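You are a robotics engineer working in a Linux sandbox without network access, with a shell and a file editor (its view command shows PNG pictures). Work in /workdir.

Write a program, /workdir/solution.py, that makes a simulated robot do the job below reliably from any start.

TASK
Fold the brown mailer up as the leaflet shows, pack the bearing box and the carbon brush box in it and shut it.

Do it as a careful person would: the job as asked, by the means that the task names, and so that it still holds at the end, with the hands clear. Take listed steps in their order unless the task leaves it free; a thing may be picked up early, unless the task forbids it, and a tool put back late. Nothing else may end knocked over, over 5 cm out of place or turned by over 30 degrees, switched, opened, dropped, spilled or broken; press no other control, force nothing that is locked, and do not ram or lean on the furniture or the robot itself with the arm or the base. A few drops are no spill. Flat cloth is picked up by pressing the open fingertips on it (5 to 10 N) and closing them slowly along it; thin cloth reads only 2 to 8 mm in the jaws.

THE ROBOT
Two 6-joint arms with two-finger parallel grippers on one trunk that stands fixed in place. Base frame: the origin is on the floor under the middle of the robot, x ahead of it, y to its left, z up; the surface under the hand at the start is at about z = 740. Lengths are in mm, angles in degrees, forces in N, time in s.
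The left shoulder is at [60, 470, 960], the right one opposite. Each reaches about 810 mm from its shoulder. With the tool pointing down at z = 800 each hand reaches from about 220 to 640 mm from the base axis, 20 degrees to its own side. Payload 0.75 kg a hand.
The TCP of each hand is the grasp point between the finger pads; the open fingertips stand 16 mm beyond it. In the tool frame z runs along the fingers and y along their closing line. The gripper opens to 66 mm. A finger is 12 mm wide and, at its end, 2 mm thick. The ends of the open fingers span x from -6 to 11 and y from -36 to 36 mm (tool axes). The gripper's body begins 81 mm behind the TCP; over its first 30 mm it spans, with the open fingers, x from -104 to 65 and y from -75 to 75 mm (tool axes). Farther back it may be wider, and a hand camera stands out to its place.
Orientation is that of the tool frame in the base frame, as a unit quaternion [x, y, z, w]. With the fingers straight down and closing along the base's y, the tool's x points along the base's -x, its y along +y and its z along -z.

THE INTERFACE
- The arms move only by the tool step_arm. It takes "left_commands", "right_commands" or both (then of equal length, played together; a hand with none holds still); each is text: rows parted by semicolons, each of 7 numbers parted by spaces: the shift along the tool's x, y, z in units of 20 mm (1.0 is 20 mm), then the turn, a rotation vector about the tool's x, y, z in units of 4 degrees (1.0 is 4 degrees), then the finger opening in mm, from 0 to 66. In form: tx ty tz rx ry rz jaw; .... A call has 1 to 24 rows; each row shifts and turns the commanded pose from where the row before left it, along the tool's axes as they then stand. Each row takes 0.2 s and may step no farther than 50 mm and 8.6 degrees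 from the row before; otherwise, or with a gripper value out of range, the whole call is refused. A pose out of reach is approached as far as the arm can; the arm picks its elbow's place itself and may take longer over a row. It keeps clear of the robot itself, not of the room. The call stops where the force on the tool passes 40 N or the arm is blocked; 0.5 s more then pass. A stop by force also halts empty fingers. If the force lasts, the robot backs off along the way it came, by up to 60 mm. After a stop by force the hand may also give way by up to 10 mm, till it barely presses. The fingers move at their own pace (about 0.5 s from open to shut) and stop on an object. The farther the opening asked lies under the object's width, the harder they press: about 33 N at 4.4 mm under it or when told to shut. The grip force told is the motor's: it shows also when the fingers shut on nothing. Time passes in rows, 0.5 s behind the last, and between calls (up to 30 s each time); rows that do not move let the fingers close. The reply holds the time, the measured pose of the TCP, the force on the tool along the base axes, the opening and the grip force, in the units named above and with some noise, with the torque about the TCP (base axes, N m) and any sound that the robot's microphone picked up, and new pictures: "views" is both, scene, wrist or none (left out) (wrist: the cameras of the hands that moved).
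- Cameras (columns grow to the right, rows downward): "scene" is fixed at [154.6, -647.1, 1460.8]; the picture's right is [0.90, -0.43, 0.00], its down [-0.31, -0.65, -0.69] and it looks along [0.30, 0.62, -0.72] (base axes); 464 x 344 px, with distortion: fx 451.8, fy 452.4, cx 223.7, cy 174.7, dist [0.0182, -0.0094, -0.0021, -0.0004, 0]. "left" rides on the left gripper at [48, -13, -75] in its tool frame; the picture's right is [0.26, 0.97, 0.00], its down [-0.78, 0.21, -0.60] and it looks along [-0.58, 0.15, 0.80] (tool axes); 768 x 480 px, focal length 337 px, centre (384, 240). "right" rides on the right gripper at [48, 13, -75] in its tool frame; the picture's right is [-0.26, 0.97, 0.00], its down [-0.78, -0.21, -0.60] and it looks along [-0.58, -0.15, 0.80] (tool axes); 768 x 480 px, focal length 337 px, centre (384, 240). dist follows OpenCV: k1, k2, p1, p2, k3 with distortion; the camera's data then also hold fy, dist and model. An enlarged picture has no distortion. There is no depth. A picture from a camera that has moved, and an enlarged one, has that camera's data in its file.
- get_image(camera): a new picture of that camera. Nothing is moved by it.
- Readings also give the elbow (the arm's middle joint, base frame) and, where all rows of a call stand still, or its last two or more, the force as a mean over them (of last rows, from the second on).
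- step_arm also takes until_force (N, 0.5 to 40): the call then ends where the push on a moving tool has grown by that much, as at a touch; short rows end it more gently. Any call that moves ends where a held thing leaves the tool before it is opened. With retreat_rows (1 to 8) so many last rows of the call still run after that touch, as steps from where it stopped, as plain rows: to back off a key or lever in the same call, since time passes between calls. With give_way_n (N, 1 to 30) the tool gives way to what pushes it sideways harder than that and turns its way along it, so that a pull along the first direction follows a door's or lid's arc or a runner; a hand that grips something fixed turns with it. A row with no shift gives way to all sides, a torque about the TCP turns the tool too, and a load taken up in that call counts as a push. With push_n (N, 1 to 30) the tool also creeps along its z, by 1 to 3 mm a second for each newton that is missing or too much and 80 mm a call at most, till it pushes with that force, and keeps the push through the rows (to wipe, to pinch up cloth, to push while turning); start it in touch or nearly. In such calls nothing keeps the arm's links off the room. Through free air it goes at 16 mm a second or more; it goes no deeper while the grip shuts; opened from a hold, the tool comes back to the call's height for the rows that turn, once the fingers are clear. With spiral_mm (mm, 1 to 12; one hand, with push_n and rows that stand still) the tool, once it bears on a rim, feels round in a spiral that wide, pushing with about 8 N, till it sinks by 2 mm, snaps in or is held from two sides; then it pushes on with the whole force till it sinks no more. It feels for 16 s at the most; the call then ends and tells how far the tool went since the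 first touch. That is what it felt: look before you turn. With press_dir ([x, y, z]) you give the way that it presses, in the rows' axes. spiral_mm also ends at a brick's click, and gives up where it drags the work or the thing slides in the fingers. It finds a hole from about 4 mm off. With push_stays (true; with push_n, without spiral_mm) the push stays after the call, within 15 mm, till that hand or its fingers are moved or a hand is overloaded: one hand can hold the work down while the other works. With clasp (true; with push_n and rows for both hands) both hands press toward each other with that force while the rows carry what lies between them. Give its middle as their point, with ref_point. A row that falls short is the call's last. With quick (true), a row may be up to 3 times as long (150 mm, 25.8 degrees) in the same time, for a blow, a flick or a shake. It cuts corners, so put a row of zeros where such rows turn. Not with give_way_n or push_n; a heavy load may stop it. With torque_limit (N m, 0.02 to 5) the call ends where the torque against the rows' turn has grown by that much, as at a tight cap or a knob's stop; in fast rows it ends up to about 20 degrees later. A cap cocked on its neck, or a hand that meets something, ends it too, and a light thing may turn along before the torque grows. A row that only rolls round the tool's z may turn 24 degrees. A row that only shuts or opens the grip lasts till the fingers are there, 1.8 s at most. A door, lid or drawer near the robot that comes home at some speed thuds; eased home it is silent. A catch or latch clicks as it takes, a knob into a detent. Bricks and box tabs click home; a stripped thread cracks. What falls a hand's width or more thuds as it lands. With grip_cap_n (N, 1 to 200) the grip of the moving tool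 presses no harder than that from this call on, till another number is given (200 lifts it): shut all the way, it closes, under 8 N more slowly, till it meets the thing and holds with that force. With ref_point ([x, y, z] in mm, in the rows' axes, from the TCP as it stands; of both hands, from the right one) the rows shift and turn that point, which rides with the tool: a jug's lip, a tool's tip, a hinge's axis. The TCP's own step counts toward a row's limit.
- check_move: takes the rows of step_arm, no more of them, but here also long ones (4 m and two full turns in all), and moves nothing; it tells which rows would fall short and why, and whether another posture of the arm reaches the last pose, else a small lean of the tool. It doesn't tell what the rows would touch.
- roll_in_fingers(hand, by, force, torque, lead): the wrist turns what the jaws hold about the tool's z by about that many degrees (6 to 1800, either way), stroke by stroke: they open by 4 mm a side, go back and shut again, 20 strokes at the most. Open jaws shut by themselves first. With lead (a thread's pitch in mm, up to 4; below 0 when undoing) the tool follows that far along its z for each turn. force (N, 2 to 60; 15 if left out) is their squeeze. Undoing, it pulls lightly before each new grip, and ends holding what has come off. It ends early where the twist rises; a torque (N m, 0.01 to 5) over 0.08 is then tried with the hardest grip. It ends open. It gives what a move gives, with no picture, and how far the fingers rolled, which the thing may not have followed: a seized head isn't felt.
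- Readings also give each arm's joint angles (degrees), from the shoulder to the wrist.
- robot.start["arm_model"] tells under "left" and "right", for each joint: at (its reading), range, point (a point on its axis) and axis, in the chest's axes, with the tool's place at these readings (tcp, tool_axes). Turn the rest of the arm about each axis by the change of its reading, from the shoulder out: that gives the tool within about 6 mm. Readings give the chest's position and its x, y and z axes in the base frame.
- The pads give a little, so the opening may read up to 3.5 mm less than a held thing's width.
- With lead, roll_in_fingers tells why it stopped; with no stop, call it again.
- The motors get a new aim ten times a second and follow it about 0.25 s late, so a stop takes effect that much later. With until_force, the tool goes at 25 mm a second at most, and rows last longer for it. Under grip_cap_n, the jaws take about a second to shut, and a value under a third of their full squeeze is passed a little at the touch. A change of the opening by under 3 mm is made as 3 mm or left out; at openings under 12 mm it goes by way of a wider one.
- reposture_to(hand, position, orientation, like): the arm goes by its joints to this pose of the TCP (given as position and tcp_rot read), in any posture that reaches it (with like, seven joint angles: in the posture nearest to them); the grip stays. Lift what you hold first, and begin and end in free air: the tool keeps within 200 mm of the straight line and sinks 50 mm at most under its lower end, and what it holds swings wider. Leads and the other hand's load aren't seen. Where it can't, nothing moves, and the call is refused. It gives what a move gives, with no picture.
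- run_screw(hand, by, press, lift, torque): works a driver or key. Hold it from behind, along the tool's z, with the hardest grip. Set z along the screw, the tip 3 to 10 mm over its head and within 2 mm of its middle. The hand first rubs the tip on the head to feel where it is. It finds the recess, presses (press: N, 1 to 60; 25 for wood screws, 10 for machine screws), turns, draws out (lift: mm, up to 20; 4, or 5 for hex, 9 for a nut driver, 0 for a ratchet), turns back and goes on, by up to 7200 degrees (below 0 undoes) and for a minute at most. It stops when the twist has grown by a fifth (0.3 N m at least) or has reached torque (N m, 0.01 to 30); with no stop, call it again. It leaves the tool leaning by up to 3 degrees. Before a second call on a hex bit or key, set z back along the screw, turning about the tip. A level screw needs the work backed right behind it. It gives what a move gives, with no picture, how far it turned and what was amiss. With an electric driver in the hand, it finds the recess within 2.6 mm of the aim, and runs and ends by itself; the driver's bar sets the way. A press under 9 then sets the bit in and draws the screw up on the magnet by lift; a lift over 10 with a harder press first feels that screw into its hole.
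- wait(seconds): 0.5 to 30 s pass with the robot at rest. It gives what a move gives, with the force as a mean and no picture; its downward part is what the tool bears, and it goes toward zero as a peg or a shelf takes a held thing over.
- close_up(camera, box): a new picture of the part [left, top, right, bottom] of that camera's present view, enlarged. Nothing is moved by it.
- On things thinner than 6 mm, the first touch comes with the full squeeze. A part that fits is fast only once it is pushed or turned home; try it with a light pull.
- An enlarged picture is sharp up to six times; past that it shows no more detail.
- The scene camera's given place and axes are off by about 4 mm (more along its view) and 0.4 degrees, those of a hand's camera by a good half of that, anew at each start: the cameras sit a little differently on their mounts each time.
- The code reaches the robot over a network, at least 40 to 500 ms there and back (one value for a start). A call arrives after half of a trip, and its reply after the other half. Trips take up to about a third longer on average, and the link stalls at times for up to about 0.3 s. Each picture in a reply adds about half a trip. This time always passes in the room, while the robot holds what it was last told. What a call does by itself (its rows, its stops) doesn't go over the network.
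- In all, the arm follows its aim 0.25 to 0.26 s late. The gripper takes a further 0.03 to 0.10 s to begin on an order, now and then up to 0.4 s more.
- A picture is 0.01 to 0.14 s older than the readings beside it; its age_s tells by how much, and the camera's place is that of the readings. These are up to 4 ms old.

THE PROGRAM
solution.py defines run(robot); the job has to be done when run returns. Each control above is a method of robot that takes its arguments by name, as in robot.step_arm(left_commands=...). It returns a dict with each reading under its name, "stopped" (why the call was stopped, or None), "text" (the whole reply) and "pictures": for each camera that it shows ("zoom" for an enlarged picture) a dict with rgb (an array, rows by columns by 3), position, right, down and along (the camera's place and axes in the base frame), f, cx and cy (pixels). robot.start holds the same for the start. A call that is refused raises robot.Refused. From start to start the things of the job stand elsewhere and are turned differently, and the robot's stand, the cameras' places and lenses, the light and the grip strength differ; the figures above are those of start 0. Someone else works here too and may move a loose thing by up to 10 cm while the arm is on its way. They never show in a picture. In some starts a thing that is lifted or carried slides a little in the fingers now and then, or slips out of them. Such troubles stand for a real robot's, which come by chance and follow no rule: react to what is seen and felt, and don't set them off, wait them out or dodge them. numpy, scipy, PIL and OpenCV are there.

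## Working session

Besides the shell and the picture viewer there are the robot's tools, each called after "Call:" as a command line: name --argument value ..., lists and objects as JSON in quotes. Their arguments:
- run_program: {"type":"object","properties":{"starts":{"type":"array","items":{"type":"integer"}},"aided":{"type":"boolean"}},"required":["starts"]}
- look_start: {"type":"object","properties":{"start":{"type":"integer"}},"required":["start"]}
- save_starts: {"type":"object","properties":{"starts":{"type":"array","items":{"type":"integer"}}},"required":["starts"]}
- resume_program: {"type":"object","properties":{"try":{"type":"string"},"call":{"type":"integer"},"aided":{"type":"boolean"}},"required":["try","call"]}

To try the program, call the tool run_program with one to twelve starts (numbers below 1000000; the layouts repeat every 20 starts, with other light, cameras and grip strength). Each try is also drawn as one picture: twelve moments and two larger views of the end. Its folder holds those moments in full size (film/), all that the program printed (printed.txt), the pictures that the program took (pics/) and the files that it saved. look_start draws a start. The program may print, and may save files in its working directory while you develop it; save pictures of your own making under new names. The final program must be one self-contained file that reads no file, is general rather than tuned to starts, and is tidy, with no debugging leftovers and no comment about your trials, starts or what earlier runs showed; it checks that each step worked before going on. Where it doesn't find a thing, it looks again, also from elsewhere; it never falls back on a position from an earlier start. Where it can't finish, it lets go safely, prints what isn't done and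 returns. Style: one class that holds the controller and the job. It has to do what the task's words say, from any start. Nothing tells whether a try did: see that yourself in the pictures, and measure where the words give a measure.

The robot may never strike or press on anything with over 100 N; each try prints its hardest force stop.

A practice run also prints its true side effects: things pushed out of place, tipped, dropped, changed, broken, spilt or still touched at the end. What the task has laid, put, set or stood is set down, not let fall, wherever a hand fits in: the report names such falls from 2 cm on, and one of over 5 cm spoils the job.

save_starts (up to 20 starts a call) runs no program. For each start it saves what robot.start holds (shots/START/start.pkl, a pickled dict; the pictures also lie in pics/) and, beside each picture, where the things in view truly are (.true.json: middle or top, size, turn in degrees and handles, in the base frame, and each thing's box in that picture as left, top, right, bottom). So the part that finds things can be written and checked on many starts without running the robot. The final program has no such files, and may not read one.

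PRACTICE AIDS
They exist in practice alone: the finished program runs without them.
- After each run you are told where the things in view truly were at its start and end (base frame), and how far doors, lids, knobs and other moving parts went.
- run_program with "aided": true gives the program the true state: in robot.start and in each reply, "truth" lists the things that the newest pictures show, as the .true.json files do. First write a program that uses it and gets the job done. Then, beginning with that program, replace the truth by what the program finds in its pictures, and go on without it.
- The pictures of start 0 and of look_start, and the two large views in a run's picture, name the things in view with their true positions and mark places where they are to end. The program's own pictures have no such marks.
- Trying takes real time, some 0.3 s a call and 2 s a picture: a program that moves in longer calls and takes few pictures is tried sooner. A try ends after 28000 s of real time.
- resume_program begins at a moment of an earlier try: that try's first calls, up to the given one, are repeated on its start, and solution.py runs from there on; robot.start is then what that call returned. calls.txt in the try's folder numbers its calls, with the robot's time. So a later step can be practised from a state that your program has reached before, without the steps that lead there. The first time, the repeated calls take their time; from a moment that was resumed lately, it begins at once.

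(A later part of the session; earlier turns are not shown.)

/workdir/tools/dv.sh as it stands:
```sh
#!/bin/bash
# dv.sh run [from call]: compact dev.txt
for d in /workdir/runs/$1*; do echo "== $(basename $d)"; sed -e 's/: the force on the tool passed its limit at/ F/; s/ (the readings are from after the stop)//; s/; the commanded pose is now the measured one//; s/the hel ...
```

```bash
cd /workdir; tools/dv.sh 070_start0 0 260; tools/dv.sh 070_start3 0 260
```

```text
== 070_start0
[0] calibrate try0 |look 77 t91 (356,-37,-59) off(-0.1,-0.3,0.0)
[77] start_crease B try0 |look 105 t128 (354,-39,-58) off(-1.0,-0.2,0.4) B4/?
[105] start_crease B try1 |look 135 t171 (349,-43,-57) off(-0.9,-0.0,0.4) B11/?
[135] start_crease B try2 |look 164 t211 (346,-45,-55) off(-0.6,-0.7,-0.5) B16/?
[164] choose_sites try0 |lead right |look 184 t234 (346,-45,-55) off(-0.8,-0.6,-0.5)
[184] make_room bearing box try0 |bearing box (464,226,64) off (-0.6,-0.7,-0.6) age 0 |look 213 t274 (346,-45,-56) off(-0.7,-1.0,-0.5)
[213] make_room bearing box try1 |bearing box (462,260,-1) off (-0.8,0.9,0.4) age 0 |look 222 t287 (346,-45,-55) off(-0.7,-0.7,-0.5)
[222] make_room carbon brush box try0 |carbon brush box (342,-319,49) off (-2.0,-1.4,0.1) age 0 |look 234 t300 (346,-46,-55) off(-0.3,-1.0,-0.5)
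[234] drag try0 |look 255 t330 (365,-8,-90) off(0.1,0.2,0.1)
[255] start_crease li try0 |277  stopped in row 3 (left hand): left tool |look 287 t374 (366,-15,-90) off(0.1,-0.8,-0.6) li18/20
[287] start_crease ri try0 |look 318 t417 (367,-13,-89) off(0.0,-0.4,-0.6) ri24/22
[318] drag try0 |look 337 t445 (386,-28,-102) off(0.3,-0.7,0.1)
[337] start_crease F try0 |look 365 t483 (386,-28,-102) off(0.2,-1.1,0.0) F8/?
[365] start_crease F try1 |look 391 t520 (397,-26,-105) off(-0.8,-1.0,-0.0) F17/?
[391] front_wall left F try0 |look 425 t577 (399,-29,-107) off(0.1,0.3,-0.4) F87/?
[425] shift try0 |look 446 t603 (389,-31,-102) off(-1.2,-0.2,-0.6)
[446] lift_lid right B try0 |look 475 t654 (389,-28,-100) off(-0.2,-0.8,0.1) B36/?
[475] back_wall right B try0 |look 508 t715 (386,-28,-101) off(-0.2,0.1,0.1) B89/?
[508] shift try0 |look 527 t741 (385,-13,-89) off(-0.2,-0.6,0.0)
[527] ears left lfe lbe try0 |look 565 t812 (383,-19,-91) off(-0.6,-1.1,0.1) lfe91/87 lbe89/85
[565] ears right rfe rbe try0 |look 605 t888 (383,-15,-89) off(-0.6,-1.1,-0.5) rfe69/93 rbe88/88
[605] side_wall left lo try0 |look 645 t955 (381,-12,-89) off(-1.3,-0.4,-0.5) lo53/52 li163/79 rfe88/93
[645] side_wall left lo try1 |673  stopped in row 2 (left hand) F 43 N |look 688 t1030 (385,-18,-92) off(-0.8,0.2,-0.3) lo51/52 lt31/4 li163/78 rfe88/92
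[688] shift try2 |look 705 t1054 (386,-12,-89) off(-0.6,0.3,0.1) lt31/4 li163/78 rfe88/92
[705] side_wall left lo try2 |look 747 t1129 (385,-9,-89) off(-1.1,0.4,-0.2) lo53/52 lt32/18 li70/82 rfe88/92
[747] side_wall left lo try3 |773  stopped in row 4 (left hand) F 40 N |look 788 t1202 (386,-15,-92) off(-0.1,-0.1,-0.5) lfe88/93 lo51/52 lt32/3 li71/82 rfe88/92
PRINT Stopped, as bending the left outer didn't work. Not done: rolling the side walls over, packing the two boxes, shutting the lid.
cpu 22 time 1202.1 calls 788
== 070_start3
[0] calibrate try0 |look 79 t92 (405,-137,-92) off(-0.2,0.1,0.1)
[79] start_crease B try0 |98  stopped in row 3 (right hand): left tool |look 108 t133 (394,-138,-93) off(0.3,0.5,0.4) B15/?
[108] choose_sites try0 |lead right |look 128 t155 (394,-138,-93) off(0.3,0.5,0.4)
[128] make_room bearing box try0 |bearing box (519,160,75) off (1.8,-0.2,0.3) age 0 |look 158 t194 (394,-138,-93) off(0.2,0.3,0.4)
[158] make_room bearing box try1 |bearing box (542,187,-0) off (2.0,-1.5,-0.1) age 0 |look 167 t206 (394,-138,-93) off(-0.1,0.8,0.3)
[167] make_room carbon brush box try0 |carbon brush box (517,-420,28) off (-0.1,1.7,0.3) age 0 |look 182 t221 (394,-138,-93) off(0.3,0.7,0.4)
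[182] drag try0 |look 203 t251 (367,-10,-90) off(0.7,-0.8,0.2)
[203] start_crease li try0 |226  stopped in row 3 (left hand): left tool |look 236 t296 (368,-13,-89) off(0.3,-0.3,0.5) li17/20
[236] start_crease ri try0 |look 266 t336 (367,-12,-89) off(0.0,-0.9,0.3) ri18/20
[266] drag try0 |look 283 t361 (387,-29,-103) off(-0.1,0.2,0.3)
[283] start_crease F try0 |look 300 t383 (388,-29,-103) off(-0.6,-0.2,0.2) F1/?
[300] start_crease F try1 |look 319 t406 (390,-30,-103) off(-0.0,-0.5,0.2) F1/?
[319] start_crease F try2 |look 339 t431 (391,-31,-103) off(0.8,0.4,0.2) F0/?
[339] start_crease F try3 |look 356 t452 (393,-31,-103) off(0.2,-0.4,0.2) F0/?
[356] start_crease F try4 |look 373 t474 (394,-31,-103) off(0.6,-0.6,0.3) F1/?
[373] start_crease F try5 |look 390 t496 (395,-32,-103) off(0.1,-0.3,0.4) F1/?
[390] start_crease F try6 |409  stopped in row 3 (right hand): left tool |413 thud  |look 419 t533 (405,-29,-100) off(0.2,-0.3,-0.2) F13/?
[419] drag try0 |look 438 t560 (386,-30,-101) off(-0.5,0.0,-0.1)
[438] front_wall left F try0 |look 473 t618 (386,-32,-102) off(0.2,-3.3,-0.1) ROCKED F89/89
[473] lift_lid right B try0 |look 499 t666 (386,-29,-100) off(0.5,-0.5,-0.1) B36/?
[499] back_wall right B try0 |look 530 t724 (384,-29,-101) off(0.4,0.2,0.3) B87/?
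[530] shift try0 |look 547 t747 (384,-12,-89) off(-0.2,0.0,0.3) li15/19
[547] ears left lfe lbe try0 |look 585 t817 (384,-15,-90) off(0.1,-0.2,0.2) lfe64/90 lbe89/88 li14/19
[585] ears right rfe rbe try0 |look 625 t891 (383,-11,-89) off(-0.1,-0.8,0.2) li14/19 rfe85/90 rbe87/88
[625] side_wall left lo try0 |look 665 t958 (382,-10,-89) off(0.6,-0.4,0.4) lo52/52 lt27/31 li164/77
[665] side_wall left lo try1 |692  stopped in row 3 (left hand) F 40 N |look 707 t1030 (385,-16,-91) off(0.5,-0.7,0.6) lo51/52 lt27/4 li164/76
[707] side_wall left lo try2 |look 752 t1108 (384,-16,-91) off(0.8,-0.7,0.6) lo52/52 lt25/14 li77/88
[752] side_wall left lo try3 |778  stopped in row 3 (left hand) F 40 N |look 793 t1179 (388,-21,-95) off(-0.9,0.2,0.3) lo52/52 lt25/4 li77/88 ri15/19
PRINT Stopped, as bending the left outer didn't work. Not done: rolling the side walls over, packing the two boxes, shutting the lid.
cpu 23 time 1178.6 calls 793
```

```bash
cd /workdir && cat tools/lg.py; python3 tools/lg.py 070_start3 625 665; python3 tools/lg.py 070_start0 615 636
```

```text
"""lg.py RUNFOLDER from to : per call, for hands that moved: tip in mailer frame, miss, force felt, push, jaw, width, grip"""
import sys,pickle,glob
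exec(open('/workdir/src/1_head.py').read())
def load(run):
    d=glob.glob(f'/workdir/runs/{run}*')[0]; L=[]
    with open(d+'/log.pkl','rb') as f:
        while True:
            try: L.append(pickle.load(f))
            except EOFError: return L
def f(v,n=0): return '('+','.join(f'{x:.{n}f}' for x in v)+')'
if __name__=='__main__':
  for e in load(sys.argv[1]):
    if int(sys.argv[2])<=e['n']<=int(sys.argv[3]) and (e['name'] not in('get_image','close_up','wait') or e['args'].get('seconds',0)>1):
        r=e['reply']; B=inverse(e['box']); t=f"{e['n']} {r['time_s']:.0f} {e['name'][:4]}"
        for h in HANDS:
            if h+'_commands' in e['args'] or e['args'].get('hand')==h or (len(sys.argv)>4 and e['name']!='get_image'):
                t+=f" {h[0]}{f(apply(B@e['tool'][h],TIP))} e{f(B[:3,:3]@apply(e['tool'][h]-e['aimed'][h],TIP),1)} F{f(B[:3,:3]@r[h+'_force'])} p{f(B[:3,:3]@e['force'][h])} j{e['jaw'][h]:.0f}/{r[h+'_grip_width']:.1f} g{r[h+'_finger_force']:.0f}"
        print(t,(r.get('stopped') or '')[:50],r.get('heard') or '')
626 894 repo r(51,-31,120) e(-0.1,-0.2,-0.3) F(3,-3,0) p(0,0,0) j66/63.4 g0  
627 896 step r(28,-25,17) e(0.2,0.4,0.2) F(3,-2,1) p(0,0,0) j0/0.0 g22  
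630 899 step r(27,-24,6) e(-1.2,0.7,0.9) F(3,-2,1) p(0,0,0) j0/0.0 g21  
631 900 step r(27,-24,5) e(-0.7,0.6,0.4) F(-9,7,17) p(0,0,-20) j0/0.0 g22  
632 901 step r(27,-25,5) e(-0.8,0.4,0.4) F(-10,7,24) p(0,0,-25) j0/0.0 g22  
633 904 repo l(-198,-4,93) e(0.4,-0.8,0.5) F(-3,-3,-0) p(0,0,0) j66/65.7 g0  
634 906 step l(-175,-3,17) e(0.3,-0.7,0.8) F(-4,-3,2) p(0,0,0) j66/65.7 g0  
635 907 step l(-175,-3,15) e(-6.2,-0.3,-1.0) F(-9,-5,3) p(0,0,0) j66/66.0 g1  
636 908 step l(-156,-5,49) e(-2.6,-0.1,-0.3) F(-3,-1,-2) p(0,0,0) j60/60.1 g1  
637 910 step l(-127,-7,80) e(-2.3,0.9,-0.2) F(-5,-3,0) p(0,0,0) j40/40.0 g0  
638 912 step l(-87,-9,95) e(-1.7,1.0,1.2) F(-5,-3,1) p(0,0,0) j26/25.9 g0  
639 915 step l(-45,-9,88) e(-0.9,0.7,2.4) F(-6,-2,3) p(0,0,0) j26/25.7 g0  
640 920 step l(-196,-16,40) e(0.0,-0.4,-0.4) F(-3,-2,2) p(0,0,0) j66/65.7 g0  
641 922 step l(-156,-15,65) e(-0.4,-2.0,-0.0) F(-3,-2,1) p(1,-0,-0) j66/65.7 g0  
642 924 step l(-113,-13,65) e(0.8,-2.1,-0.7) F(-5,-3,4) p(3,0,-5) j66/65.7 g0  
643 926 step l(-107,-13,57) e(-0.3,-2.1,-0.7) F(-4,-3,7) p(0,0,-8) j66/65.7 g0  
644 927 step l(-110,-12,45) e(-5.0,-1.0,-2.1) F(1,-1,8) p(-4,0,-7) j66/66.0 g1  
645 929 step l(-108,-10,43) e(-3.4,0.6,2.3) F(1,-1,11) p(-5,0,-5) j66/66.0 g1  
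646 931 step l(-87,-11,21) e(-4.9,0.0,-1.4) F(-4,-2,3) p(-3,0,-3) j48/48.4 g0  
647 932 step r(29,-26,5) e(1.1,-1.2,0.5) F(4,-2,7) p(0,0,-15) j0/0.0 g22  
648 934 step l(-85,-10,19) e(-0.2,0.6,3.6) F(-1,-3,5) p(-3,0,-1) j26/26.7 g2  
649 936 step l(-88,-8,19) e(-2.4,2.7,3.9) F(-4,1,0) p(0,0,0) j3/9.2 g26  
650 937 step l(-88,-9,18) e(1.2,2.4,3.1) F(8,6,-2) p(0,0,2) j3/10.9 g29  
651 939 step l(-91,-10,17) e(-0.8,0.8,2.2) F(-4,-3,11) p(0,0,-10) j3/8.5 g24  
652 940 step l(-91,-10,17) e(-0.9,0.9,2.2) F(1,3,20) p(0,0,-16) j3/8.5 g25  
653 942 step l(-89,-13,13) e(0.8,-1.8,-1.9) F(4,2,-2) p(0,0,0) j30/30.3 g0  
654 943 step l(-90,-13,98) e(-0.1,-1.6,-1.5) F(-2,-0,-2) p(0,0,0) j30/30.2 g0  
655 945 step r(24,-25,18) e(-3.6,-0.4,1.2) F(-3,4,-2) p(0,0,0) j0/0.0 g22  
656 946 step r(51,-31,119) e(0.0,-1.1,-1.6) F(-2,2,-1) p(0,0,0) j0/0.0 g21  
657 948 repo l(-189,-29,150) e(1.4,0.3,0.1) F(3,3,-0) p(0,0,0) j30/30.2 g0  
658 951 repo l(-228,-36,266) e(0.2,-0.4,0.2) F(1,4,-1) p(0,0,0) j30/30.2 g0  
659 952 step l(-228,-37,267) e(-0.1,-1.4,0.6) F(1,3,-0) p(0,0,0) j66/66.0 g0  
660 954 repo r(226,-44,267) e(-0.7,0.8,1.2) F(-1,3,-0) p(0,0,0) j0/0.0 g22  
661 956 step r(226,-45,269) e(-0.2,0.1,2.8) F(-1,3,-0) p(0,0,0) j66/66.0 g0  
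615 904 step l(-173,-3,17) e(-4.4,0.0,0.9) F(-6,-5,3) p(0,0,0) j66/66.0 g0  
616 906 step l(-155,-4,50) e(-1.7,0.7,1.1) F(-2,-0,-2) p(0,0,0) j60/59.5 g0  
617 908 step l(-127,-6,80) e(-3.1,1.8,-0.8) F(-5,-2,1) p(0,0,0) j40/40.5 g0  
618 910 step l(-87,-9,97) e(-1.7,1.0,3.7) F(-5,-2,1) p(0,0,0) j26/25.8 g1  
619 913 step l(-46,-9,90) e(-1.1,0.9,3.9) F(-5,-3,2) p(0,0,0) j26/25.8 g0  
620 918 step l(-196,-17,42) e(0.4,-1.5,2.3) F(-2,-2,1) p(0,0,0) j66/66.0 g0  
621 920 step l(-154,-14,68) e(1.6,-0.8,2.5) F(-3,-3,-1) p(1,0,-0) j66/66.0 g0  
622 922 step l(-113,-13,68) e(0.4,-2.1,1.5) F(-4,-2,3) p(3,0,-5) j66/66.0 g0  
623 924 step l(-106,-13,59) e(0.4,-1.7,1.5) F(-2,-3,7) p(0,-0,-8) j66/66.0 g0  
624 925 step l(-110,-12,46) e(-5.0,-0.6,-1.3) F(2,-1,7) p(-4,-0,-7) j66/66.0 g0  
625 927 step l(-109,-11,45) e(-3.5,0.3,4.0) F(1,-2,10) p(-5,-0,-5) j66/66.0 g0  
626 929 step l(-86,-9,24) e(-3.7,1.7,1.8) F(-4,-2,3) p(-3,-0,-3) j48/48.3 g0  
627 930 step r(30,-27,5) e(2.4,-2.0,0.3) F(2,-1,2) p(0,0,-15) j0/0.0 g26  
628 931 step l(-84,-9,22) e(0.1,1.9,6.1) F(-2,-3,5) p(-3,-0,-1) j26/26.2 g1  
629 933 step l(-88,-7,22) e(-2.0,4.2,6.7) F(-2,2,-0) p(0,0,0) j3/12.6 g25  
630 934 step l(-89,-7,23) e(0.4,4.1,7.7) F(3,3,1) p(0,0,2) j3/10.5 g33  
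631 936 step l(-91,-8,21) e(-0.5,2.9,6.5) F(-8,-4,14) p(0,0,-10) j3/8.2 g33  
632 937 step l(-91,-8,21) e(-0.6,2.9,6.5) F(0,2,20) p(0,0,-16) j3/8.2 g33  
633 938 step l(-89,-12,18) e(0.8,-0.8,2.8) F(7,4,-1) p(0,0,0) j30/29.9 g1  
634 940 step l(-91,-13,101) e(-0.9,-1.6,1.2) F(-1,-0,-2) p(0,0,0) j30/29.9 g0  
635 942 step r(27,-25,17) e(-1.2,-0.0,0.1) F(-1,1,-2) p(0,0,0) j0/0.0 g26  
636 943 step r(51,-31,121) e(-0.7,-0.1,0.7) F(-2,2,-1) p(0,0,0) j0/0.0 g26  
```

```bash
cd /workdir && for s in 1 2 4 6 7 9; do tools/dv.sh 070_start$s 0 230 | grep -A0 "==\|side_wall\|lock_side\|ears\|front_wall\|back_wall"; done
```

```text
== 070_start1
--
[500] front_wall right F try0 |look 534 t770 (394,35,-77) off(-1.3,0.6,-0.1) F90/?
--
[563] back_wall left B try0 |look 596 t887 (394,30,-78) off(0.3,-0.5,0.4) B88/?
--
[617] ears left lfe lbe try0 |look 655 t992 (386,-3,-88) off(0.1,0.2,-0.6) lfe91/? lbe93/? li18/22
[655] ears right rfe rbe try0 |look 694 t1067 (385,1,-87) off(0.2,0.6,-0.6) li18/22 rfe104/92 rbe97/?
[694] side_wall left lo try0 |720 click, click  |look 733 t1135 (383,-0,-87) off(0.6,-0.1,-0.2) lo88/90 lt96/82
[733] lock_side left try0 |look 746 t1154 (381,2,-87) off(-0.1,-0.6,-0.0) lt96/92
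[746] side_wall right ro try0 |773 click, click  |look 787 t1226 (381,3,-87) off(-0.2,-0.2,-0.1) lt96/92 ro90/? rt96/83
[787] lock_side right try0 |look 805 t1250 (380,-0,-87) off(0.6,-0.0,-0.3) lt96/92 |packed? bearing box False truly (-388.7,58.0,-2.7) |bearing box (418,391,0) off (-0.4,0.4,-0.1) age 0
== 070_start2
--
[386] front_wall left F try0 |look 420 t561 (387,-33,-103) off(-0.8,-0.9,0.4) F89/?
--
[449] back_wall right B try0 |look 480 t671 (384,-30,-103) off(-0.8,-0.4,0.1) B88/?
--
[498] ears left lfe lbe try0 |look 538 t768 (383,-13,-89) off(-0.8,-1.6,0.6) lfe85/91 lbe94/89
[538] ears right rfe rbe try0 |look 578 t842 (382,-9,-87) off(-0.5,-1.6,0.1) rfe95/91 rbe95/88
[578] side_wall left lo try0 |605 click, click  |look 619 t909 (380,-6,-86) off(0.5,-1.4,0.2) lo89/90 lt98/82 li87/98
[619] lock_side left try0 |look 637 t932 (380,-4,-86) off(0.1,-1.3,0.1) lt98/86 li88/93
[637] side_wall right ro try0 |666 click, click  |look 679 t1005 (376,-4,-87) off(0.0,-0.7,0.6) lt98/86 li88/93 ro91/90 rt99/82 ri86/97
--
[700] lock_side right try0 |look 716 t1052 (385,-9,-88) off(-0.0,-1.6,0.7) lt98/86 li88/93 rt98/90 |packed? bearing box False truly (-182.4,167.4,-2.7) |bearing box (543,179,1) off (1.1,-2.0,0.8) age 0
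== 070_start4
--
[460] front_wall right F try0 |look 493 t750 (393,33,-76) off(-0.2,-0.2,0.0) F89/? rfe-2/-18
--
[521] back_wall left B try0 |look 553 t868 (391,30,-77) off(0.2,0.3,0.2) B87/? rfe-2/-18
--
[578] ears left lfe lbe try0 |look 618 t986 (384,-2,-88) off(0.0,0.4,0.1) lfe64/89 lbe92/? rfe0/-18
[618] ears right rfe rbe try0 |look 657 t1065 (384,2,-87) off(-0.4,0.7,0.2) rfe83/90 rbe89/?
[657] side_wall left lo try0 |684 click, click  |look 698 t1145 (381,2,-87) off(1.1,-0.0,0.2) lo88/90 lt98/81 li87/98
[698] lock_side left try0 |look 714 t1168 (380,4,-87) off(0.6,-0.1,0.3)
[714] side_wall right ro try0 |740 click, click  |look 754 t1240 (379,4,-87) off(0.3,1.1,-0.0) ro90/90 rt99/83
[754] lock_side right try0 |look 772 t1266 (378,2,-87) off(0.2,0.9,0.0) |packed? bearing box False truly (-348.6,19.3,177.0) |bearing box (378,350,1) off (-0.4,2.4,0.7) age 0
== 070_start6
--
[472] front_wall left F try0 |look 505 t847 (390,-47,-103) off(-0.2,-0.7,0.5) F87/?
--
[553] back_wall right B try0 |look 582 t1004 (401,-18,-92) off(-1.0,-0.7,-0.5) B35/? rw4/10
--
[603] back_wall right B try1 |look 634 t1105 (386,-32,-102) off(-0.4,-0.2,0.5) B89/?
--
[655] ears left lfe lbe try0 |look 694 t1224 (383,-14,-89) off(-0.9,-1.3,-0.3) lfe88/90 lbe96/90
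[694] ears right rfe rbe try0 |look 735 t1312 (382,-9,-88) off(-0.6,-1.0,0.0) rfe73/92 rbe97/89
[735] side_wall left lo try0 |761 click, click  |look 775 t1392 (379,-9,-87) off(-0.3,-1.1,-0.3) lo88/90 lt102/81 li83/98
[775] lock_side left try0 |look 793 t1421 (379,-8,-87) off(0.7,-1.1,-0.2) lt93/87
[793] side_wall right ro try0 |821 click, click  |look 835 t1508 (378,-7,-86) off(-0.7,-0.3,0.2) lt93/86 ro90/90 rt95/81 ri91/98
[835] lock_side right try0 |look 851 t1533 (376,-10,-87) off(-0.3,-0.7,0.0) lt93/86 ri91/86 |packed? bearing box False truly (-242.3,148.7,86.0) |bearing box (510,240,-0) off (-0.2,-1.1,0.5) age 0
== 070_start7
--
[301] front_wall right F try0 |look 335 t591 (394,35,-75) off(-0.4,0.3,-0.2) F89/?
--
[363] back_wall left B try0 |look 396 t724 (394,32,-76) off(0.5,0.7,0.6) B89/?
--
[421] ears left lfe lbe try0 |look 461 t856 (386,-3,-88) off(0.6,0.7,0.5) lfe74/89 lbe91/?
[461] ears right rfe rbe try0 |look 500 t944 (385,2,-87) off(-0.3,0.4,-0.4) rfe86/92 rbe92/?
[500] side_wall left lo try0 |527 click, click  |look 541 t1033 (382,2,-87) off(0.8,0.4,-0.3) lo89/90 lt96/80 li89/100
[541] lock_side left try0 |look 557 t1059 (381,6,-87) off(0.5,0.9,-0.0) li89/85
[557] side_wall right ro try0 |583 click, click  |look 597 t1142 (378,5,-87) off(0.4,0.3,0.3) ro89/90 rt95/83 ri89/96
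[597] lock_side right try0 |look 615 t1172 (378,4,-88) off(-0.1,1.0,0.2) rt95/89 |packed? bearing box False truly (-292.6,12.1,22.8) |bearing box (378,297,25) off (0.7,0.4,0.1) age 0
== 070_start9
--
[381] front_wall left F try0 |look 416 t598 (382,-33,-103) off(0.8,-0.9,0.2) F89/?
--
[445] back_wall right B try0 |look 475 t711 (396,-21,-94) off(0.4,-0.6,0.6) B31/? lbe-2/? rbe-0/?
--
[494] back_wall right B try1 |look 524 t797 (385,-29,-103) off(0.6,-0.0,0.1) B89/? rw14/21
--
[543] ears left lfe lbe try0 |look 584 t900 (384,-18,-91) off(0.2,-0.8,-0.1) lfe90/89 lbe86/83
[584] ears right rfe rbe try0 |look 624 t978 (383,-15,-90) off(0.1,-1.4,-0.0) lbe88/83 rfe87/91 rbe92/89
[624] side_wall left lo try0 |652 click, click  |look 667 t1051 (380,-15,-89) off(-0.1,-1.2,0.5) lo89/90 lt103/83 li82/96
[667] lock_side left try0 |look 685 t1075 (380,-13,-89) off(0.3,-1.8,0.4) lt98/88 li86/91
[685] side_wall right ro try0 |look 726 t1152 (379,-15,-89) off(0.8,-0.4,0.2) lt99/88 li86/91 ro62/61 rw30/88
[726] side_wall right ro try1 |753  stopped in row 3 (right hand) F 40 N |look 768 t1232 (380,-10,-87) off(1.3,-1.2,0.2) lt99/88 li86/91 ro68/72 rt32/8 ri84/103 rw30/87
[768] side_wall right ro try2 |797  stopped in row 2 (right hand) F 44 N |799  stopped in row 2 (left hand) F 40 N |look 814 t1312 (380,-7,-86) off(0.9,-0.2,-0.3) lt99/88 li86/91 ro66/70 rt31/7 ri84/104 rw32/87
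[814] side_wall right ro try3 |842  stopped in row 2 (right hand) F 45 N |look 857 t1389 (380,-3,-85) off(0.9,-1.3,0.1) lt99/88 li86/91 ro71/74 rt31/9 ri84/101 rw34/86
```

```bash
cd /workdir && for a in "2 596 606" "4 675 685" "7 518 528" "9 643 654" "9 703 714"; do set -- $a; echo start $1; python3 tools/lg.py 070_start$1 $2 $3 | cut -c1-110; done; ls runs/070_start3/my | awk -F_ '$1>600 && $1<670' | grep jpg | tr '\n' ' '
```

```text
start 2
596 877 step l(-113,-13,66) e(0.6,-1.6,-0.4) F(-5,-2,2) p(3,0,-5) j66/65.3 g0  
597 878 step l(-107,-13,58) e(-0.6,-1.5,0.7) F(-3,-3,7) p(0,-0,-8) j66/65.7 g0  
598 880 step l(-110,-12,46) e(-4.4,-0.9,-1.5) F(3,-1,10) p(-4,-0,-7) j66/66.0 g2  
599 881 step l(-108,-12,41) e(-3.2,-1.0,0.2) F(4,-1,7) p(-5,0,-5) j66/66.0 g1  
600 883 step l(-86,-11,20) e(-4.0,0.1,-1.7) F(-3,-5,3) p(-3,-0,-3) j48/48.5 g1  
601 884 step r(29,-29,5) e(1.0,-3.7,0.5) F(2,-2,2) p(0,0,-15) j0/0.0 g22  
602 886 step l(-85,-10,18) e(-0.7,0.5,2.4) F(-2,-2,5) p(-3,-0,-1) j26/26.4 g1  
603 887 step l(-89,-7,19) e(-3.0,3.8,3.7) F(0,4,0) p(0,0,0) j3/8.6 g14  
604 889 step l(-88,-8,19) e(1.1,2.9,3.9) F(5,4,-1) p(0,0,2) j3/11.2 g21  
605 890 step l(-90,-10,18) e(-0.5,0.5,2.8) F(-6,-2,13) p(0,0,-10) j3/8.9 g14  click, click
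606 891 step l(-91,-10,18) e(-0.6,0.6,2.9) F(1,3,18) p(0,0,-16) j3/8.9 g14  
start 4
675 1102 step l(-115,-13,64) e(-1.2,-2.2,-2.4) F(-6,-4,4) p(3,0,-5) j66/65.5 g0  
676 1104 step l(-108,-13,56) e(-1.4,-1.8,-2.3) F(-3,-3,7) p(0,-0,-8) j66/66.1 g0  
677 1106 step l(-109,-11,45) e(-3.7,-0.4,-2.2) F(3,-1,9) p(-4,-0,-7) j66/66.1 g0  
678 1107 step l(-109,-11,40) e(-3.5,-0.4,-1.3) F(3,-0,6) p(-5,-0,-5) j66/66.1 g0  
679 1110 step l(-87,-10,19) e(-4.9,0.7,-3.4) F(-3,-3,2) p(-3,0,-3) j48/48.4 g1  
680 1111 step r(30,-27,5) e(2.0,-2.0,0.3) F(3,-2,11) p(0,0,-15) j0/0.0 g26  
681 1112 step l(-84,-10,18) e(0.3,1.2,2.2) F(-1,-3,4) p(-3,-0,-1) j26/26.9 g2  
682 1119 step l(-87,-7,18) e(-1.1,3.6,3.2) F(1,3,-0) p(0,0,0) j3/8.7 g12  
683 1121 step l(-87,-9,17) e(1.7,2.2,2.3) F(10,6,1) p(0,0,2) j3/11.2 g33  
684 1122 step l(-90,-10,16) e(-0.3,0.9,1.4) F(-5,-3,14) p(0,0,-10) j3/8.4 g33  click, click
685 1124 step l(-90,-10,16) e(-0.2,0.9,1.3) F(1,2,18) p(0,0,-16) j3/8.4 g33  
start 7
518 986 step l(-114,-13,63) e(-0.4,-1.9,-2.6) F(-5,-2,4) p(3,-0,-5) j66/65.4 g0  
519 987 step l(-108,-13,56) e(-0.9,-1.9,-2.2) F(-4,-3,8) p(0,-0,-8) j66/65.7 g0  
520 989 step l(-109,-12,45) e(-3.8,-1.3,-2.4) F(2,-1,9) p(-4,-0,-7) j66/66.0 g1  
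521 991 step l(-108,-12,39) e(-3.3,-1.2,-2.2) F(4,1,7) p(-5,0,-5) j66/66.0 g2  
522 994 step l(-88,-10,19) e(-5.6,0.7,-2.6) F(-4,-2,2) p(-3,0,-3) j48/48.6 g0  
523 995 step r(29,-28,6) e(1.5,-3.1,0.9) F(4,-2,7) p(0,0,-15) j0/0.0 g25  
524 997 step l(-85,-11,17) e(-1.1,0.3,1.5) F(-1,-3,3) p(-3,-0,-1) j26/26.4 g1  
525 1003 step l(-88,-8,18) e(-2.1,3.3,2.8) F(-0,2,0) p(0,0,0) j3/8.7 g15  
526 1005 step l(-87,-8,18) e(1.6,2.6,3.1) F(6,6,1) p(0,0,2) j3/11.1 g24  
527 1007 step l(-90,-11,16) e(-0.3,0.4,1.4) F(-4,-1,11) p(0,0,-10) j3/8.7 g16  click, click
528 1009 step l(-90,-11,16) e(-0.2,0.3,1.2) F(4,4,20) p(0,0,-16) j3/9.0 g16  
start 9
643 1015 step l(-112,-13,64) e(0.8,-1.9,-1.6) F(-6,-3,3) p(3,0,-5) j66/65.7 g0  
644 1016 step l(-107,-13,58) e(-0.1,-1.6,-0.1) F(-4,-2,8) p(0,-0,-8) j66/66.0 g0  
645 1018 step l(-109,-12,45) e(-3.7,-1.5,-2.7) F(1,-1,8) p(-4,0,-7) j66/66.0 g0  
646 1019 step l(-108,-12,40) e(-2.6,-1.4,-1.2) F(3,-2,6) p(-5,0,-5) j66/66.0 g0  
647 1022 step l(-85,-10,21) e(-3.1,0.8,-1.2) F(-3,-2,3) p(-3,-0,-3) j48/48.4 g1  
648 1023 step r(30,-28,5) e(1.7,-2.7,-0.0) F(5,-2,10) p(0,0,-15) j0/0.0 g26  
649 1024 step l(-83,-10,19) e(1.2,1.4,3.2) F(-1,-3,5) p(-3,-0,-1) j26/26.3 g1  
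650 1026 step l(-88,-8,20) e(-1.6,2.5,5.4) F(-5,0,-0) p(0,0,0) j3/9.8 g14  
651 1028 step l(-87,-9,20) e(1.8,2.3,4.8) F(5,2,-1) p(0,0,2) j3/11.1 g33  
652 1029 step l(-90,-10,19) e(0.0,1.1,3.7) F(-7,-3,14) p(0,0,-10) j3/8.5 g34  click, click
653 1031 step l(-90,-10,19) e(-0.1,1.2,3.7) F(2,3,20) p(0,0,-16) j3/8.5 g33  
654 1032 step l(-89,-11,15) e(0.6,-0.0,-0.3) F(5,2,-2) p(0,0,0) j30/29.6 g0  
start 9
703 1114 step r(115,-12,68) e(1.7,-0.6,1.8) F(8,-4,8) p(-3,0,-5) j66/65.5 g0  
704 1116 step r(107,-12,60) e(0.1,-0.8,2.2) F(4,-3,10) p(-0,0,-8) j66/66.0 g0  
705 1117 step r(111,-11,46) e(5.6,-0.3,-1.3) F(-1,-2,9) p(4,-0,-7) j66/66.0 g0  
706 1119 step r(110,-11,44) e(4.4,-0.5,2.8) F(-2,-3,12) p(5,-0,-5) j66/66.0 g0  
707 1121 step r(87,-10,20) e(5.5,0.8,-1.7) F(2,-2,2) p(3,-0,-3) j48/48.4 g0  
708 1122 step l(-32,-28,5) e(-3.5,-2.6,-0.2) F(-4,-3,10) p(0,0,-15) j0/0.0 g26  
709 1124 step r(84,-10,20) e(-0.8,1.0,4.0) F(2,-2,5) p(3,0,-1) j26/26.3 g2  
710 1126 step r(89,-7,19) e(2.6,4.4,4.3) F(4,2,2) p(0,0,0) j3/8.8 g24  
711 1128 step r(88,-7,19) e(-1.1,3.8,3.6) F(-6,6,1) p(0,0,2) j3/10.8 g33  
712 1130 step r(91,-9,18) e(0.6,2.0,2.7) F(4,-2,12) p(0,0,-10) j3/8.5 g26  
713 1131 step r(91,-9,18) e(0.7,1.9,2.7) F(-2,6,18) p(0,0,-16) j3/8.5 g26  
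714 1133 step r(89,-12,15) e(-1.5,-0.7,0.3) F(-6,3,-3) p(0,0,0) j30/30.2 g0  
0623_left.jpg 0625_right.jpg 0629_left.jpg 0663_left.jpg 0665_right.jpg 0669_left.jpg 
```

```bash
cd /workdir && tools/dv.sh 070_start8 0 200;  tools/dv.sh 070_start1 805 300; tools/dv.sh 070_start4 772 300 | head -8;  for s in 1 2 4 6 7 9; do echo $s $(tools/dv.sh 070_start$s 0 400 | grep "start_crease" | sed -e 's/.*start_crease \(\w*\) try.*) \(ROCKED \)*\(.*\)/\3;/' | tr '\n' ' '); done
```

```text
== 070_start8
[0] calibrate try0 |look 78 t114 (342,107,-94) off(0.4,-0.1,-0.0)
[78] start_crease B try0 |look 102 t151 (335,108,-93) off(-0.2,0.1,-0.0) B0/?
[102] start_crease B try1 |look 125 t187 (329,107,-92) off(0.2,-0.1,0.1) B0/?
[125] start_crease B try2 |look 149 t225 (324,107,-91) off(0.5,-0.5,0.1) B-0/?
[149] start_crease B try3 |look 170 t258 (317,107,-90) off(-0.3,-0.2,-0.6) B-1/?
[170] start_crease B try4 |look 193 t294 (312,106,-89) off(0.3,0.6,-0.6) B-0/?
[193] start_crease B try5 |look 216 t330 (307,106,-88) off(0.8,0.3,-0.6) B-0/?
[216] start_crease B try6 |look 241 t368 (301,106,-87) off(0.6,-0.1,0.1) B0/?
[241] start_crease B try7 |look 270 t417 (290,106,-86) off(0.7,0.8,0.1) B10/?
PRINT Stopped, as bending the back didn't work. Not done: starting the creases, raising the front and back walls, turning the ears in, rolling the side walls over, packing the two boxes, shutting the 
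cpu 9 time 417.4 calls 270
== 070_start1
[805] <lambda> try0 |look 833 t1288 (380,0,-87) off(0.2,0.1,-0.3) lt96/92 |packed? bearing box True truly (-29.0,3.7,-89.7) |bearing box (385,31,4) off (-2.4,-1.9,0.7) age 0 |packed? carbon brush box False truly (284.2,-50.4,-161.7) |carbon brush box (518,-379,89) off (-149.5,-128.4,-22.1) age 0
[833] <lambda> try0
PRINT Trouble: the carbon brush box is no longer where it was |look 846 t1306 (380,0,-87) off(0.2,0.4,-0.2) lt96/92 |packed? carbon brush box False truly (284.1,-51.1,-161.8)
[846] <lambda> try1 |carbon brush box (519,-379,89) off (-149.6,-129.2,-22.3) age 0 |854  stopped in row 4 (right hand) F 48 N |look 863 t1331 (380,-0,-87) off(0.6,0.2,-0.4) lt96/92 |packed? carbon brush box False truly (283.8,-50.3,-161.6) |carbon brush box (520,-370,89) off (-142.3,-133.8,-21.9) a
[863] <lambda> try2
PRINT Trouble: the carbon brush box is no longer where it was |look 876 t1350 (380,0,-87) off(0.4,0.1,-0.4) lt96/92 |packed? carbon brush box False truly (284.0,-50.2,-161.6)
[876] <lambda> try3 |carbon brush box (518,-378,89) off (-149.3,-128.9,-22.4) age 0
PRINT Trouble: the carbon brush box is no longer where it was |look 892 t1372 (380,0,-87) off(0.3,-0.0,-0.4) lt96/92 |packed? carbon brush box False truly (284.1,-49.8,-161.6)
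[892] <lambda> try4 |carbon brush box (518,-379,89) off (-149.7,-128.8,-22.4) age 0
PRINT Trouble: the carbon brush box is no longer where it was |look 908 t1394 (380,-0,-87) off(0.5,0.3,-0.4) lt96/92 |packed? carbon brush box False truly (283.9,-50.3,-161.6)
[908] <lambda> try5 |carbon brush box (518,-379,89) off (-149.4,-128.9,-22.3) age 0
PRINT Trouble: the carbon brush box is no longer where it was |look 924 t1416 (380,0,-87) off(0.4,0.3,-0.4) lt96/92 |packed? carbon brush box False truly (284.1,-50.0,-161.6)
PRINT Stopped, as packing the carbon brush box didn't work. Not done: packing the two boxes, shutting the lid.
cpu 27 time 1416.3 calls 924
== 070_start4
[772] <lambda> try0 |look 797 t1305 (378,2,-87) off(-0.3,-0.3,-0.1) |packed? bearing box True truly (-27.6,3.7,0.1) |bearing box (382,31,4) off (-0.9,1.9,0.8) age 0 |packed? carbon brush box False truly (274.5,-2.5,-93.9) |carbon brush box (392,-273,90) off (-3.4,0.2,0.8) age 0
[797] <lambda> try0 |look 821 t1344 (378,2,-87) off(-0.1,-0.2,-0.1) |packed? carbon brush box True truly (34.2,2.5,89.1) |carbon brush box (382,-31,88) off (-0.3,1.5,-3.6) age 0
[821] tuck T try0 |837  stopped in row 9 (right hand): left tool |look 852 t1406 (377,3,-87) off(0.2,0.1,0.1) T63/64
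[852] wing right rw try0 |look 882 t1464 (377,3,-87) off(-0.2,0.1,0.1) rw89/90
[882] wing left lw try0 |look 912 t1520 (377,2,-87) off(-0.1,0.8,0.1) lt97/93 lw89/90
[912] shut L T try0 |look 944 t1582 (377,2,-87) off(-0.4,0.5,0.9) L84/? T91/? lt97/93
PRINT The mailer is folded, packed and shut.
1 B-0/?; B-0/?; B-0/?; B-0/?; B-0/?; B10/?; B12/?; B16/?; li21/22; ri21/20; F8/?; F14/?;
2 B12/12; B21/21; li21/22; ri23/25; F6/?; F18/?;
4 B0/?; B1/?; B1/?; B2/?; B15/?; li21/22; ri22/21; F10/?; F19/?;
6 B13/14; B25/26; li12/18; li13/18; li12/18; li14/18; li22/24; ri22/22; F6/?; F20/?;
7 B16/?; li20/22; ri21/22; F10/?; F21/?;
9 [77] start_crease B try0 |100 out of reach, approached as far as the arm can: row 3 (row 3: the arm can't take that pose from this posture; short by 11.0 mm and 1.0 degrees) li23/22; ri23/21; F9/?; F10/?; F11/?; F19/?;
```

```bash
cd /workdir && python3 tools/lg.py 070_start8 79 96 | cut -c1-110; echo; python3 tools/lg.py 070_start7 78 100 | cut -c1-110; echo;  python3 tools/lg.py 070_start3 284 294 | cut -c1-110
```

```text
79 117 repo l(-102,82,112) e(0.3,0.7,0.8) F(-3,-2,1) p(0,0,0) j66/66.0 g0  
80 119 step l(-103,80,8) e(-0.8,-1.2,-0.4) F(-0,-0,2) p(0,0,0) j64/66.0 g0  
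83 122 step l(-103,81,8) e(-0.9,0.1,-0.6) F(-2,-2,1) p(0,0,0) j64/66.0 g0  
84 123 step l(-101,81,8) e(0.9,0.1,-0.5) F(2,4,-3) p(0,0,0) j64/66.0 g0  
85 124 step l(-103,80,8) e(-0.6,-1.0,-0.0) F(-1,-0,-2) p(0,0,0) j64/66.0 g0  
86 127 step l(-103,73,3) e(-0.9,-0.6,0.3) F(-2,-3,3) p(0,0,-4) j64/66.0 g0  
87 128 step l(-103,73,1) e(-0.9,-0.5,-0.7) F(3,6,22) p(0,0,-20) j64/65.7 g0  
88 130 step l(-103,72,2) e(-1.2,-1.0,-0.4) F(4,13,24) p(0,-4,-23) j59/65.1 g10  
89 132 step l(-104,69,4) e(-2.0,-4.3,-0.6) F(2,9,18) p(0,-4,-25) j60/65.1 g9  
90 134 step l(-105,67,5) e(-2.5,-5.7,-0.6) F(3,11,20) p(0,-4,-31) j60/64.8 g10  
91 136 step l(-105,67,7) e(-2.7,-5.9,-0.6) F(4,12,23) p(0,-4,-35) j60/64.5 g10  
92 138 step l(-105,64,8) e(-2.7,-8.0,-1.1) F(4,8,26) p(0,-4,-37) j60/59.8 g0  
93 140 step l(-103,69,11) e(-1.2,-3.0,1.0) F(-1,-2,1) p(0,0,-14) j64/63.9 g0  
94 141 step l(-103,73,18) e(-0.9,0.7,0.5) F(0,-0,-3) p(0,0,0) j64/63.9 g0  
95 143 step l(-101,76,50) e(1.4,0.9,0.6) F(0,-1,-2) p(0,0,0) j63/63.9 g0  
96 144 step l(-101,75,116) e(0.8,-0.5,0.2) F(1,0,-2) p(0,0,0) j64/63.9 g0  

78 126 repo r(103,81,111) e(0.7,-0.4,-0.2) F(4,-5,0) p(0,0,0) j66/66.0 g0  
79 128 step r(102,81,8) e(-0.1,-0.7,-0.2) F(-0,1,2) p(0,0,0) j64/66.0 g0  
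82 131 step r(104,81,8) e(1.5,0.0,-0.4) F(3,-5,2) p(0,0,0) j64/66.0 g0  
83 133 step r(102,82,9) e(0.0,0.3,0.2) F(4,-5,1) p(0,0,0) j64/66.0 g0  
84 136 step r(103,74,3) e(0.9,0.4,0.3) F(4,-5,4) p(0,0,-4) j64/66.0 g0  
85 137 step r(103,74,1) e(0.6,0.4,-0.7) F(-4,7,19) p(0,0,-20) j64/66.0 g0  
86 139 step r(103,73,2) e(0.9,-0.2,-0.7) F(-6,13,26) p(0,-4,-25) j59/65.4 g10  
87 141 step r(104,70,4) e(1.9,-3.6,-0.7) F(-4,10,18) p(0,-4,-26) j61/65.1 g10  
88 143 step r(104,69,5) e(2.1,-3.9,-0.7) F(-3,9,20) p(0,-4,-31) j60/64.8 g10  
89 145 step r(104,68,7) e(2.1,-4.2,-0.5) F(-4,9,20) p(0,-4,-35) j60/64.8 g10  
90 148 step r(104,67,9) e(2.4,-5.1,-0.7) F(-3,11,22) p(0,-4,-38) j60/64.2 g10  
91 150 step r(105,66,11) e(2.6,-5.3,0.0) F(-4,12,21) p(0,-4,-38) j59/63.9 g10  
92 152 step r(105,65,13) e(2.8,-5.2,-0.0) F(-4,9,25) p(0,-4,-38) j59/63.6 g9  
93 153 step r(105,64,15) e(2.6,-5.4,0.1) F(-1,7,26) p(0,-4,-38) j59/63.0 g10  
94 155 step r(105,63,16) e(2.6,-5.4,-0.1) F(-2,9,25) p(0,-4,-38) j58/62.4 g9  
95 157 step r(105,62,18) e(2.6,-5.6,0.3) F(-3,7,27) p(0,-4,-38) j57/61.8 g10  
96 159 step r(104,61,19) e(2.4,-5.7,0.3) F(-2,6,28) p(0,-4,-38) j57/61.2 g10  
97 161 step r(105,60,21) e(2.6,-5.7,0.4) F(-0,3,30) p(0,-4,-37) j56/60.3 g10  
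98 163 step r(105,58,22) e(3.3,-5.6,0.3) F(-2,9,20) p(0,-4,-36) j55/58.2 g9  
99 165 step r(105,60,22) e(2.8,-2.7,-0.9) F(3,-3,25) p(0,-4,-38) j53/53.4 g4  
100 167 step r(105,62,24) e(2.7,-1.0,1.1) F(4,-5,8) p(0,0,-14) j57/57.0 g0  

284 364 repo r(62,-85,111) e(2.5,-0.4,-0.0) F(5,-1,0) p(0,0,0) j66/65.8 g0  
285 366 step r(61,-84,9) e(0.5,0.2,0.6) F(-1,1,2) p(0,0,0) j64/65.8 g0  
288 370 step r(61,-83,2) e(1.2,-6.7,-0.2) F(-0,-2,4) p(0,0,-4) j64/66.0 g1  
289 371 step r(62,-83,2) e(2.1,-6.1,-0.2) F(-0,-3,18) p(0,0,-20) j64/65.5 g0  
290 372 step r(62,-80,2) e(2.2,-3.9,-0.4) F(5,-9,21) p(0,4,-26) j59/61.0 g0  
291 374 step r(62,-82,2) e(2.0,-5.2,-0.2) F(3,-3,6) p(0,0,-14) j65/64.6 g0  
292 375 step r(60,-80,10) e(0.1,-3.5,-0.7) F(1,0,-3) p(0,0,0) j65/65.0 g0  
293 376 step r(60,-81,42) e(0.4,-1.5,-0.9) F(1,1,-2) p(0,0,0) j64/65.0 g0  
294 378 step r(61,-79,112) e(0.8,0.3,-0.3) F(1,-0,-3) p(0,0,0) j64/65.0 g0  
```

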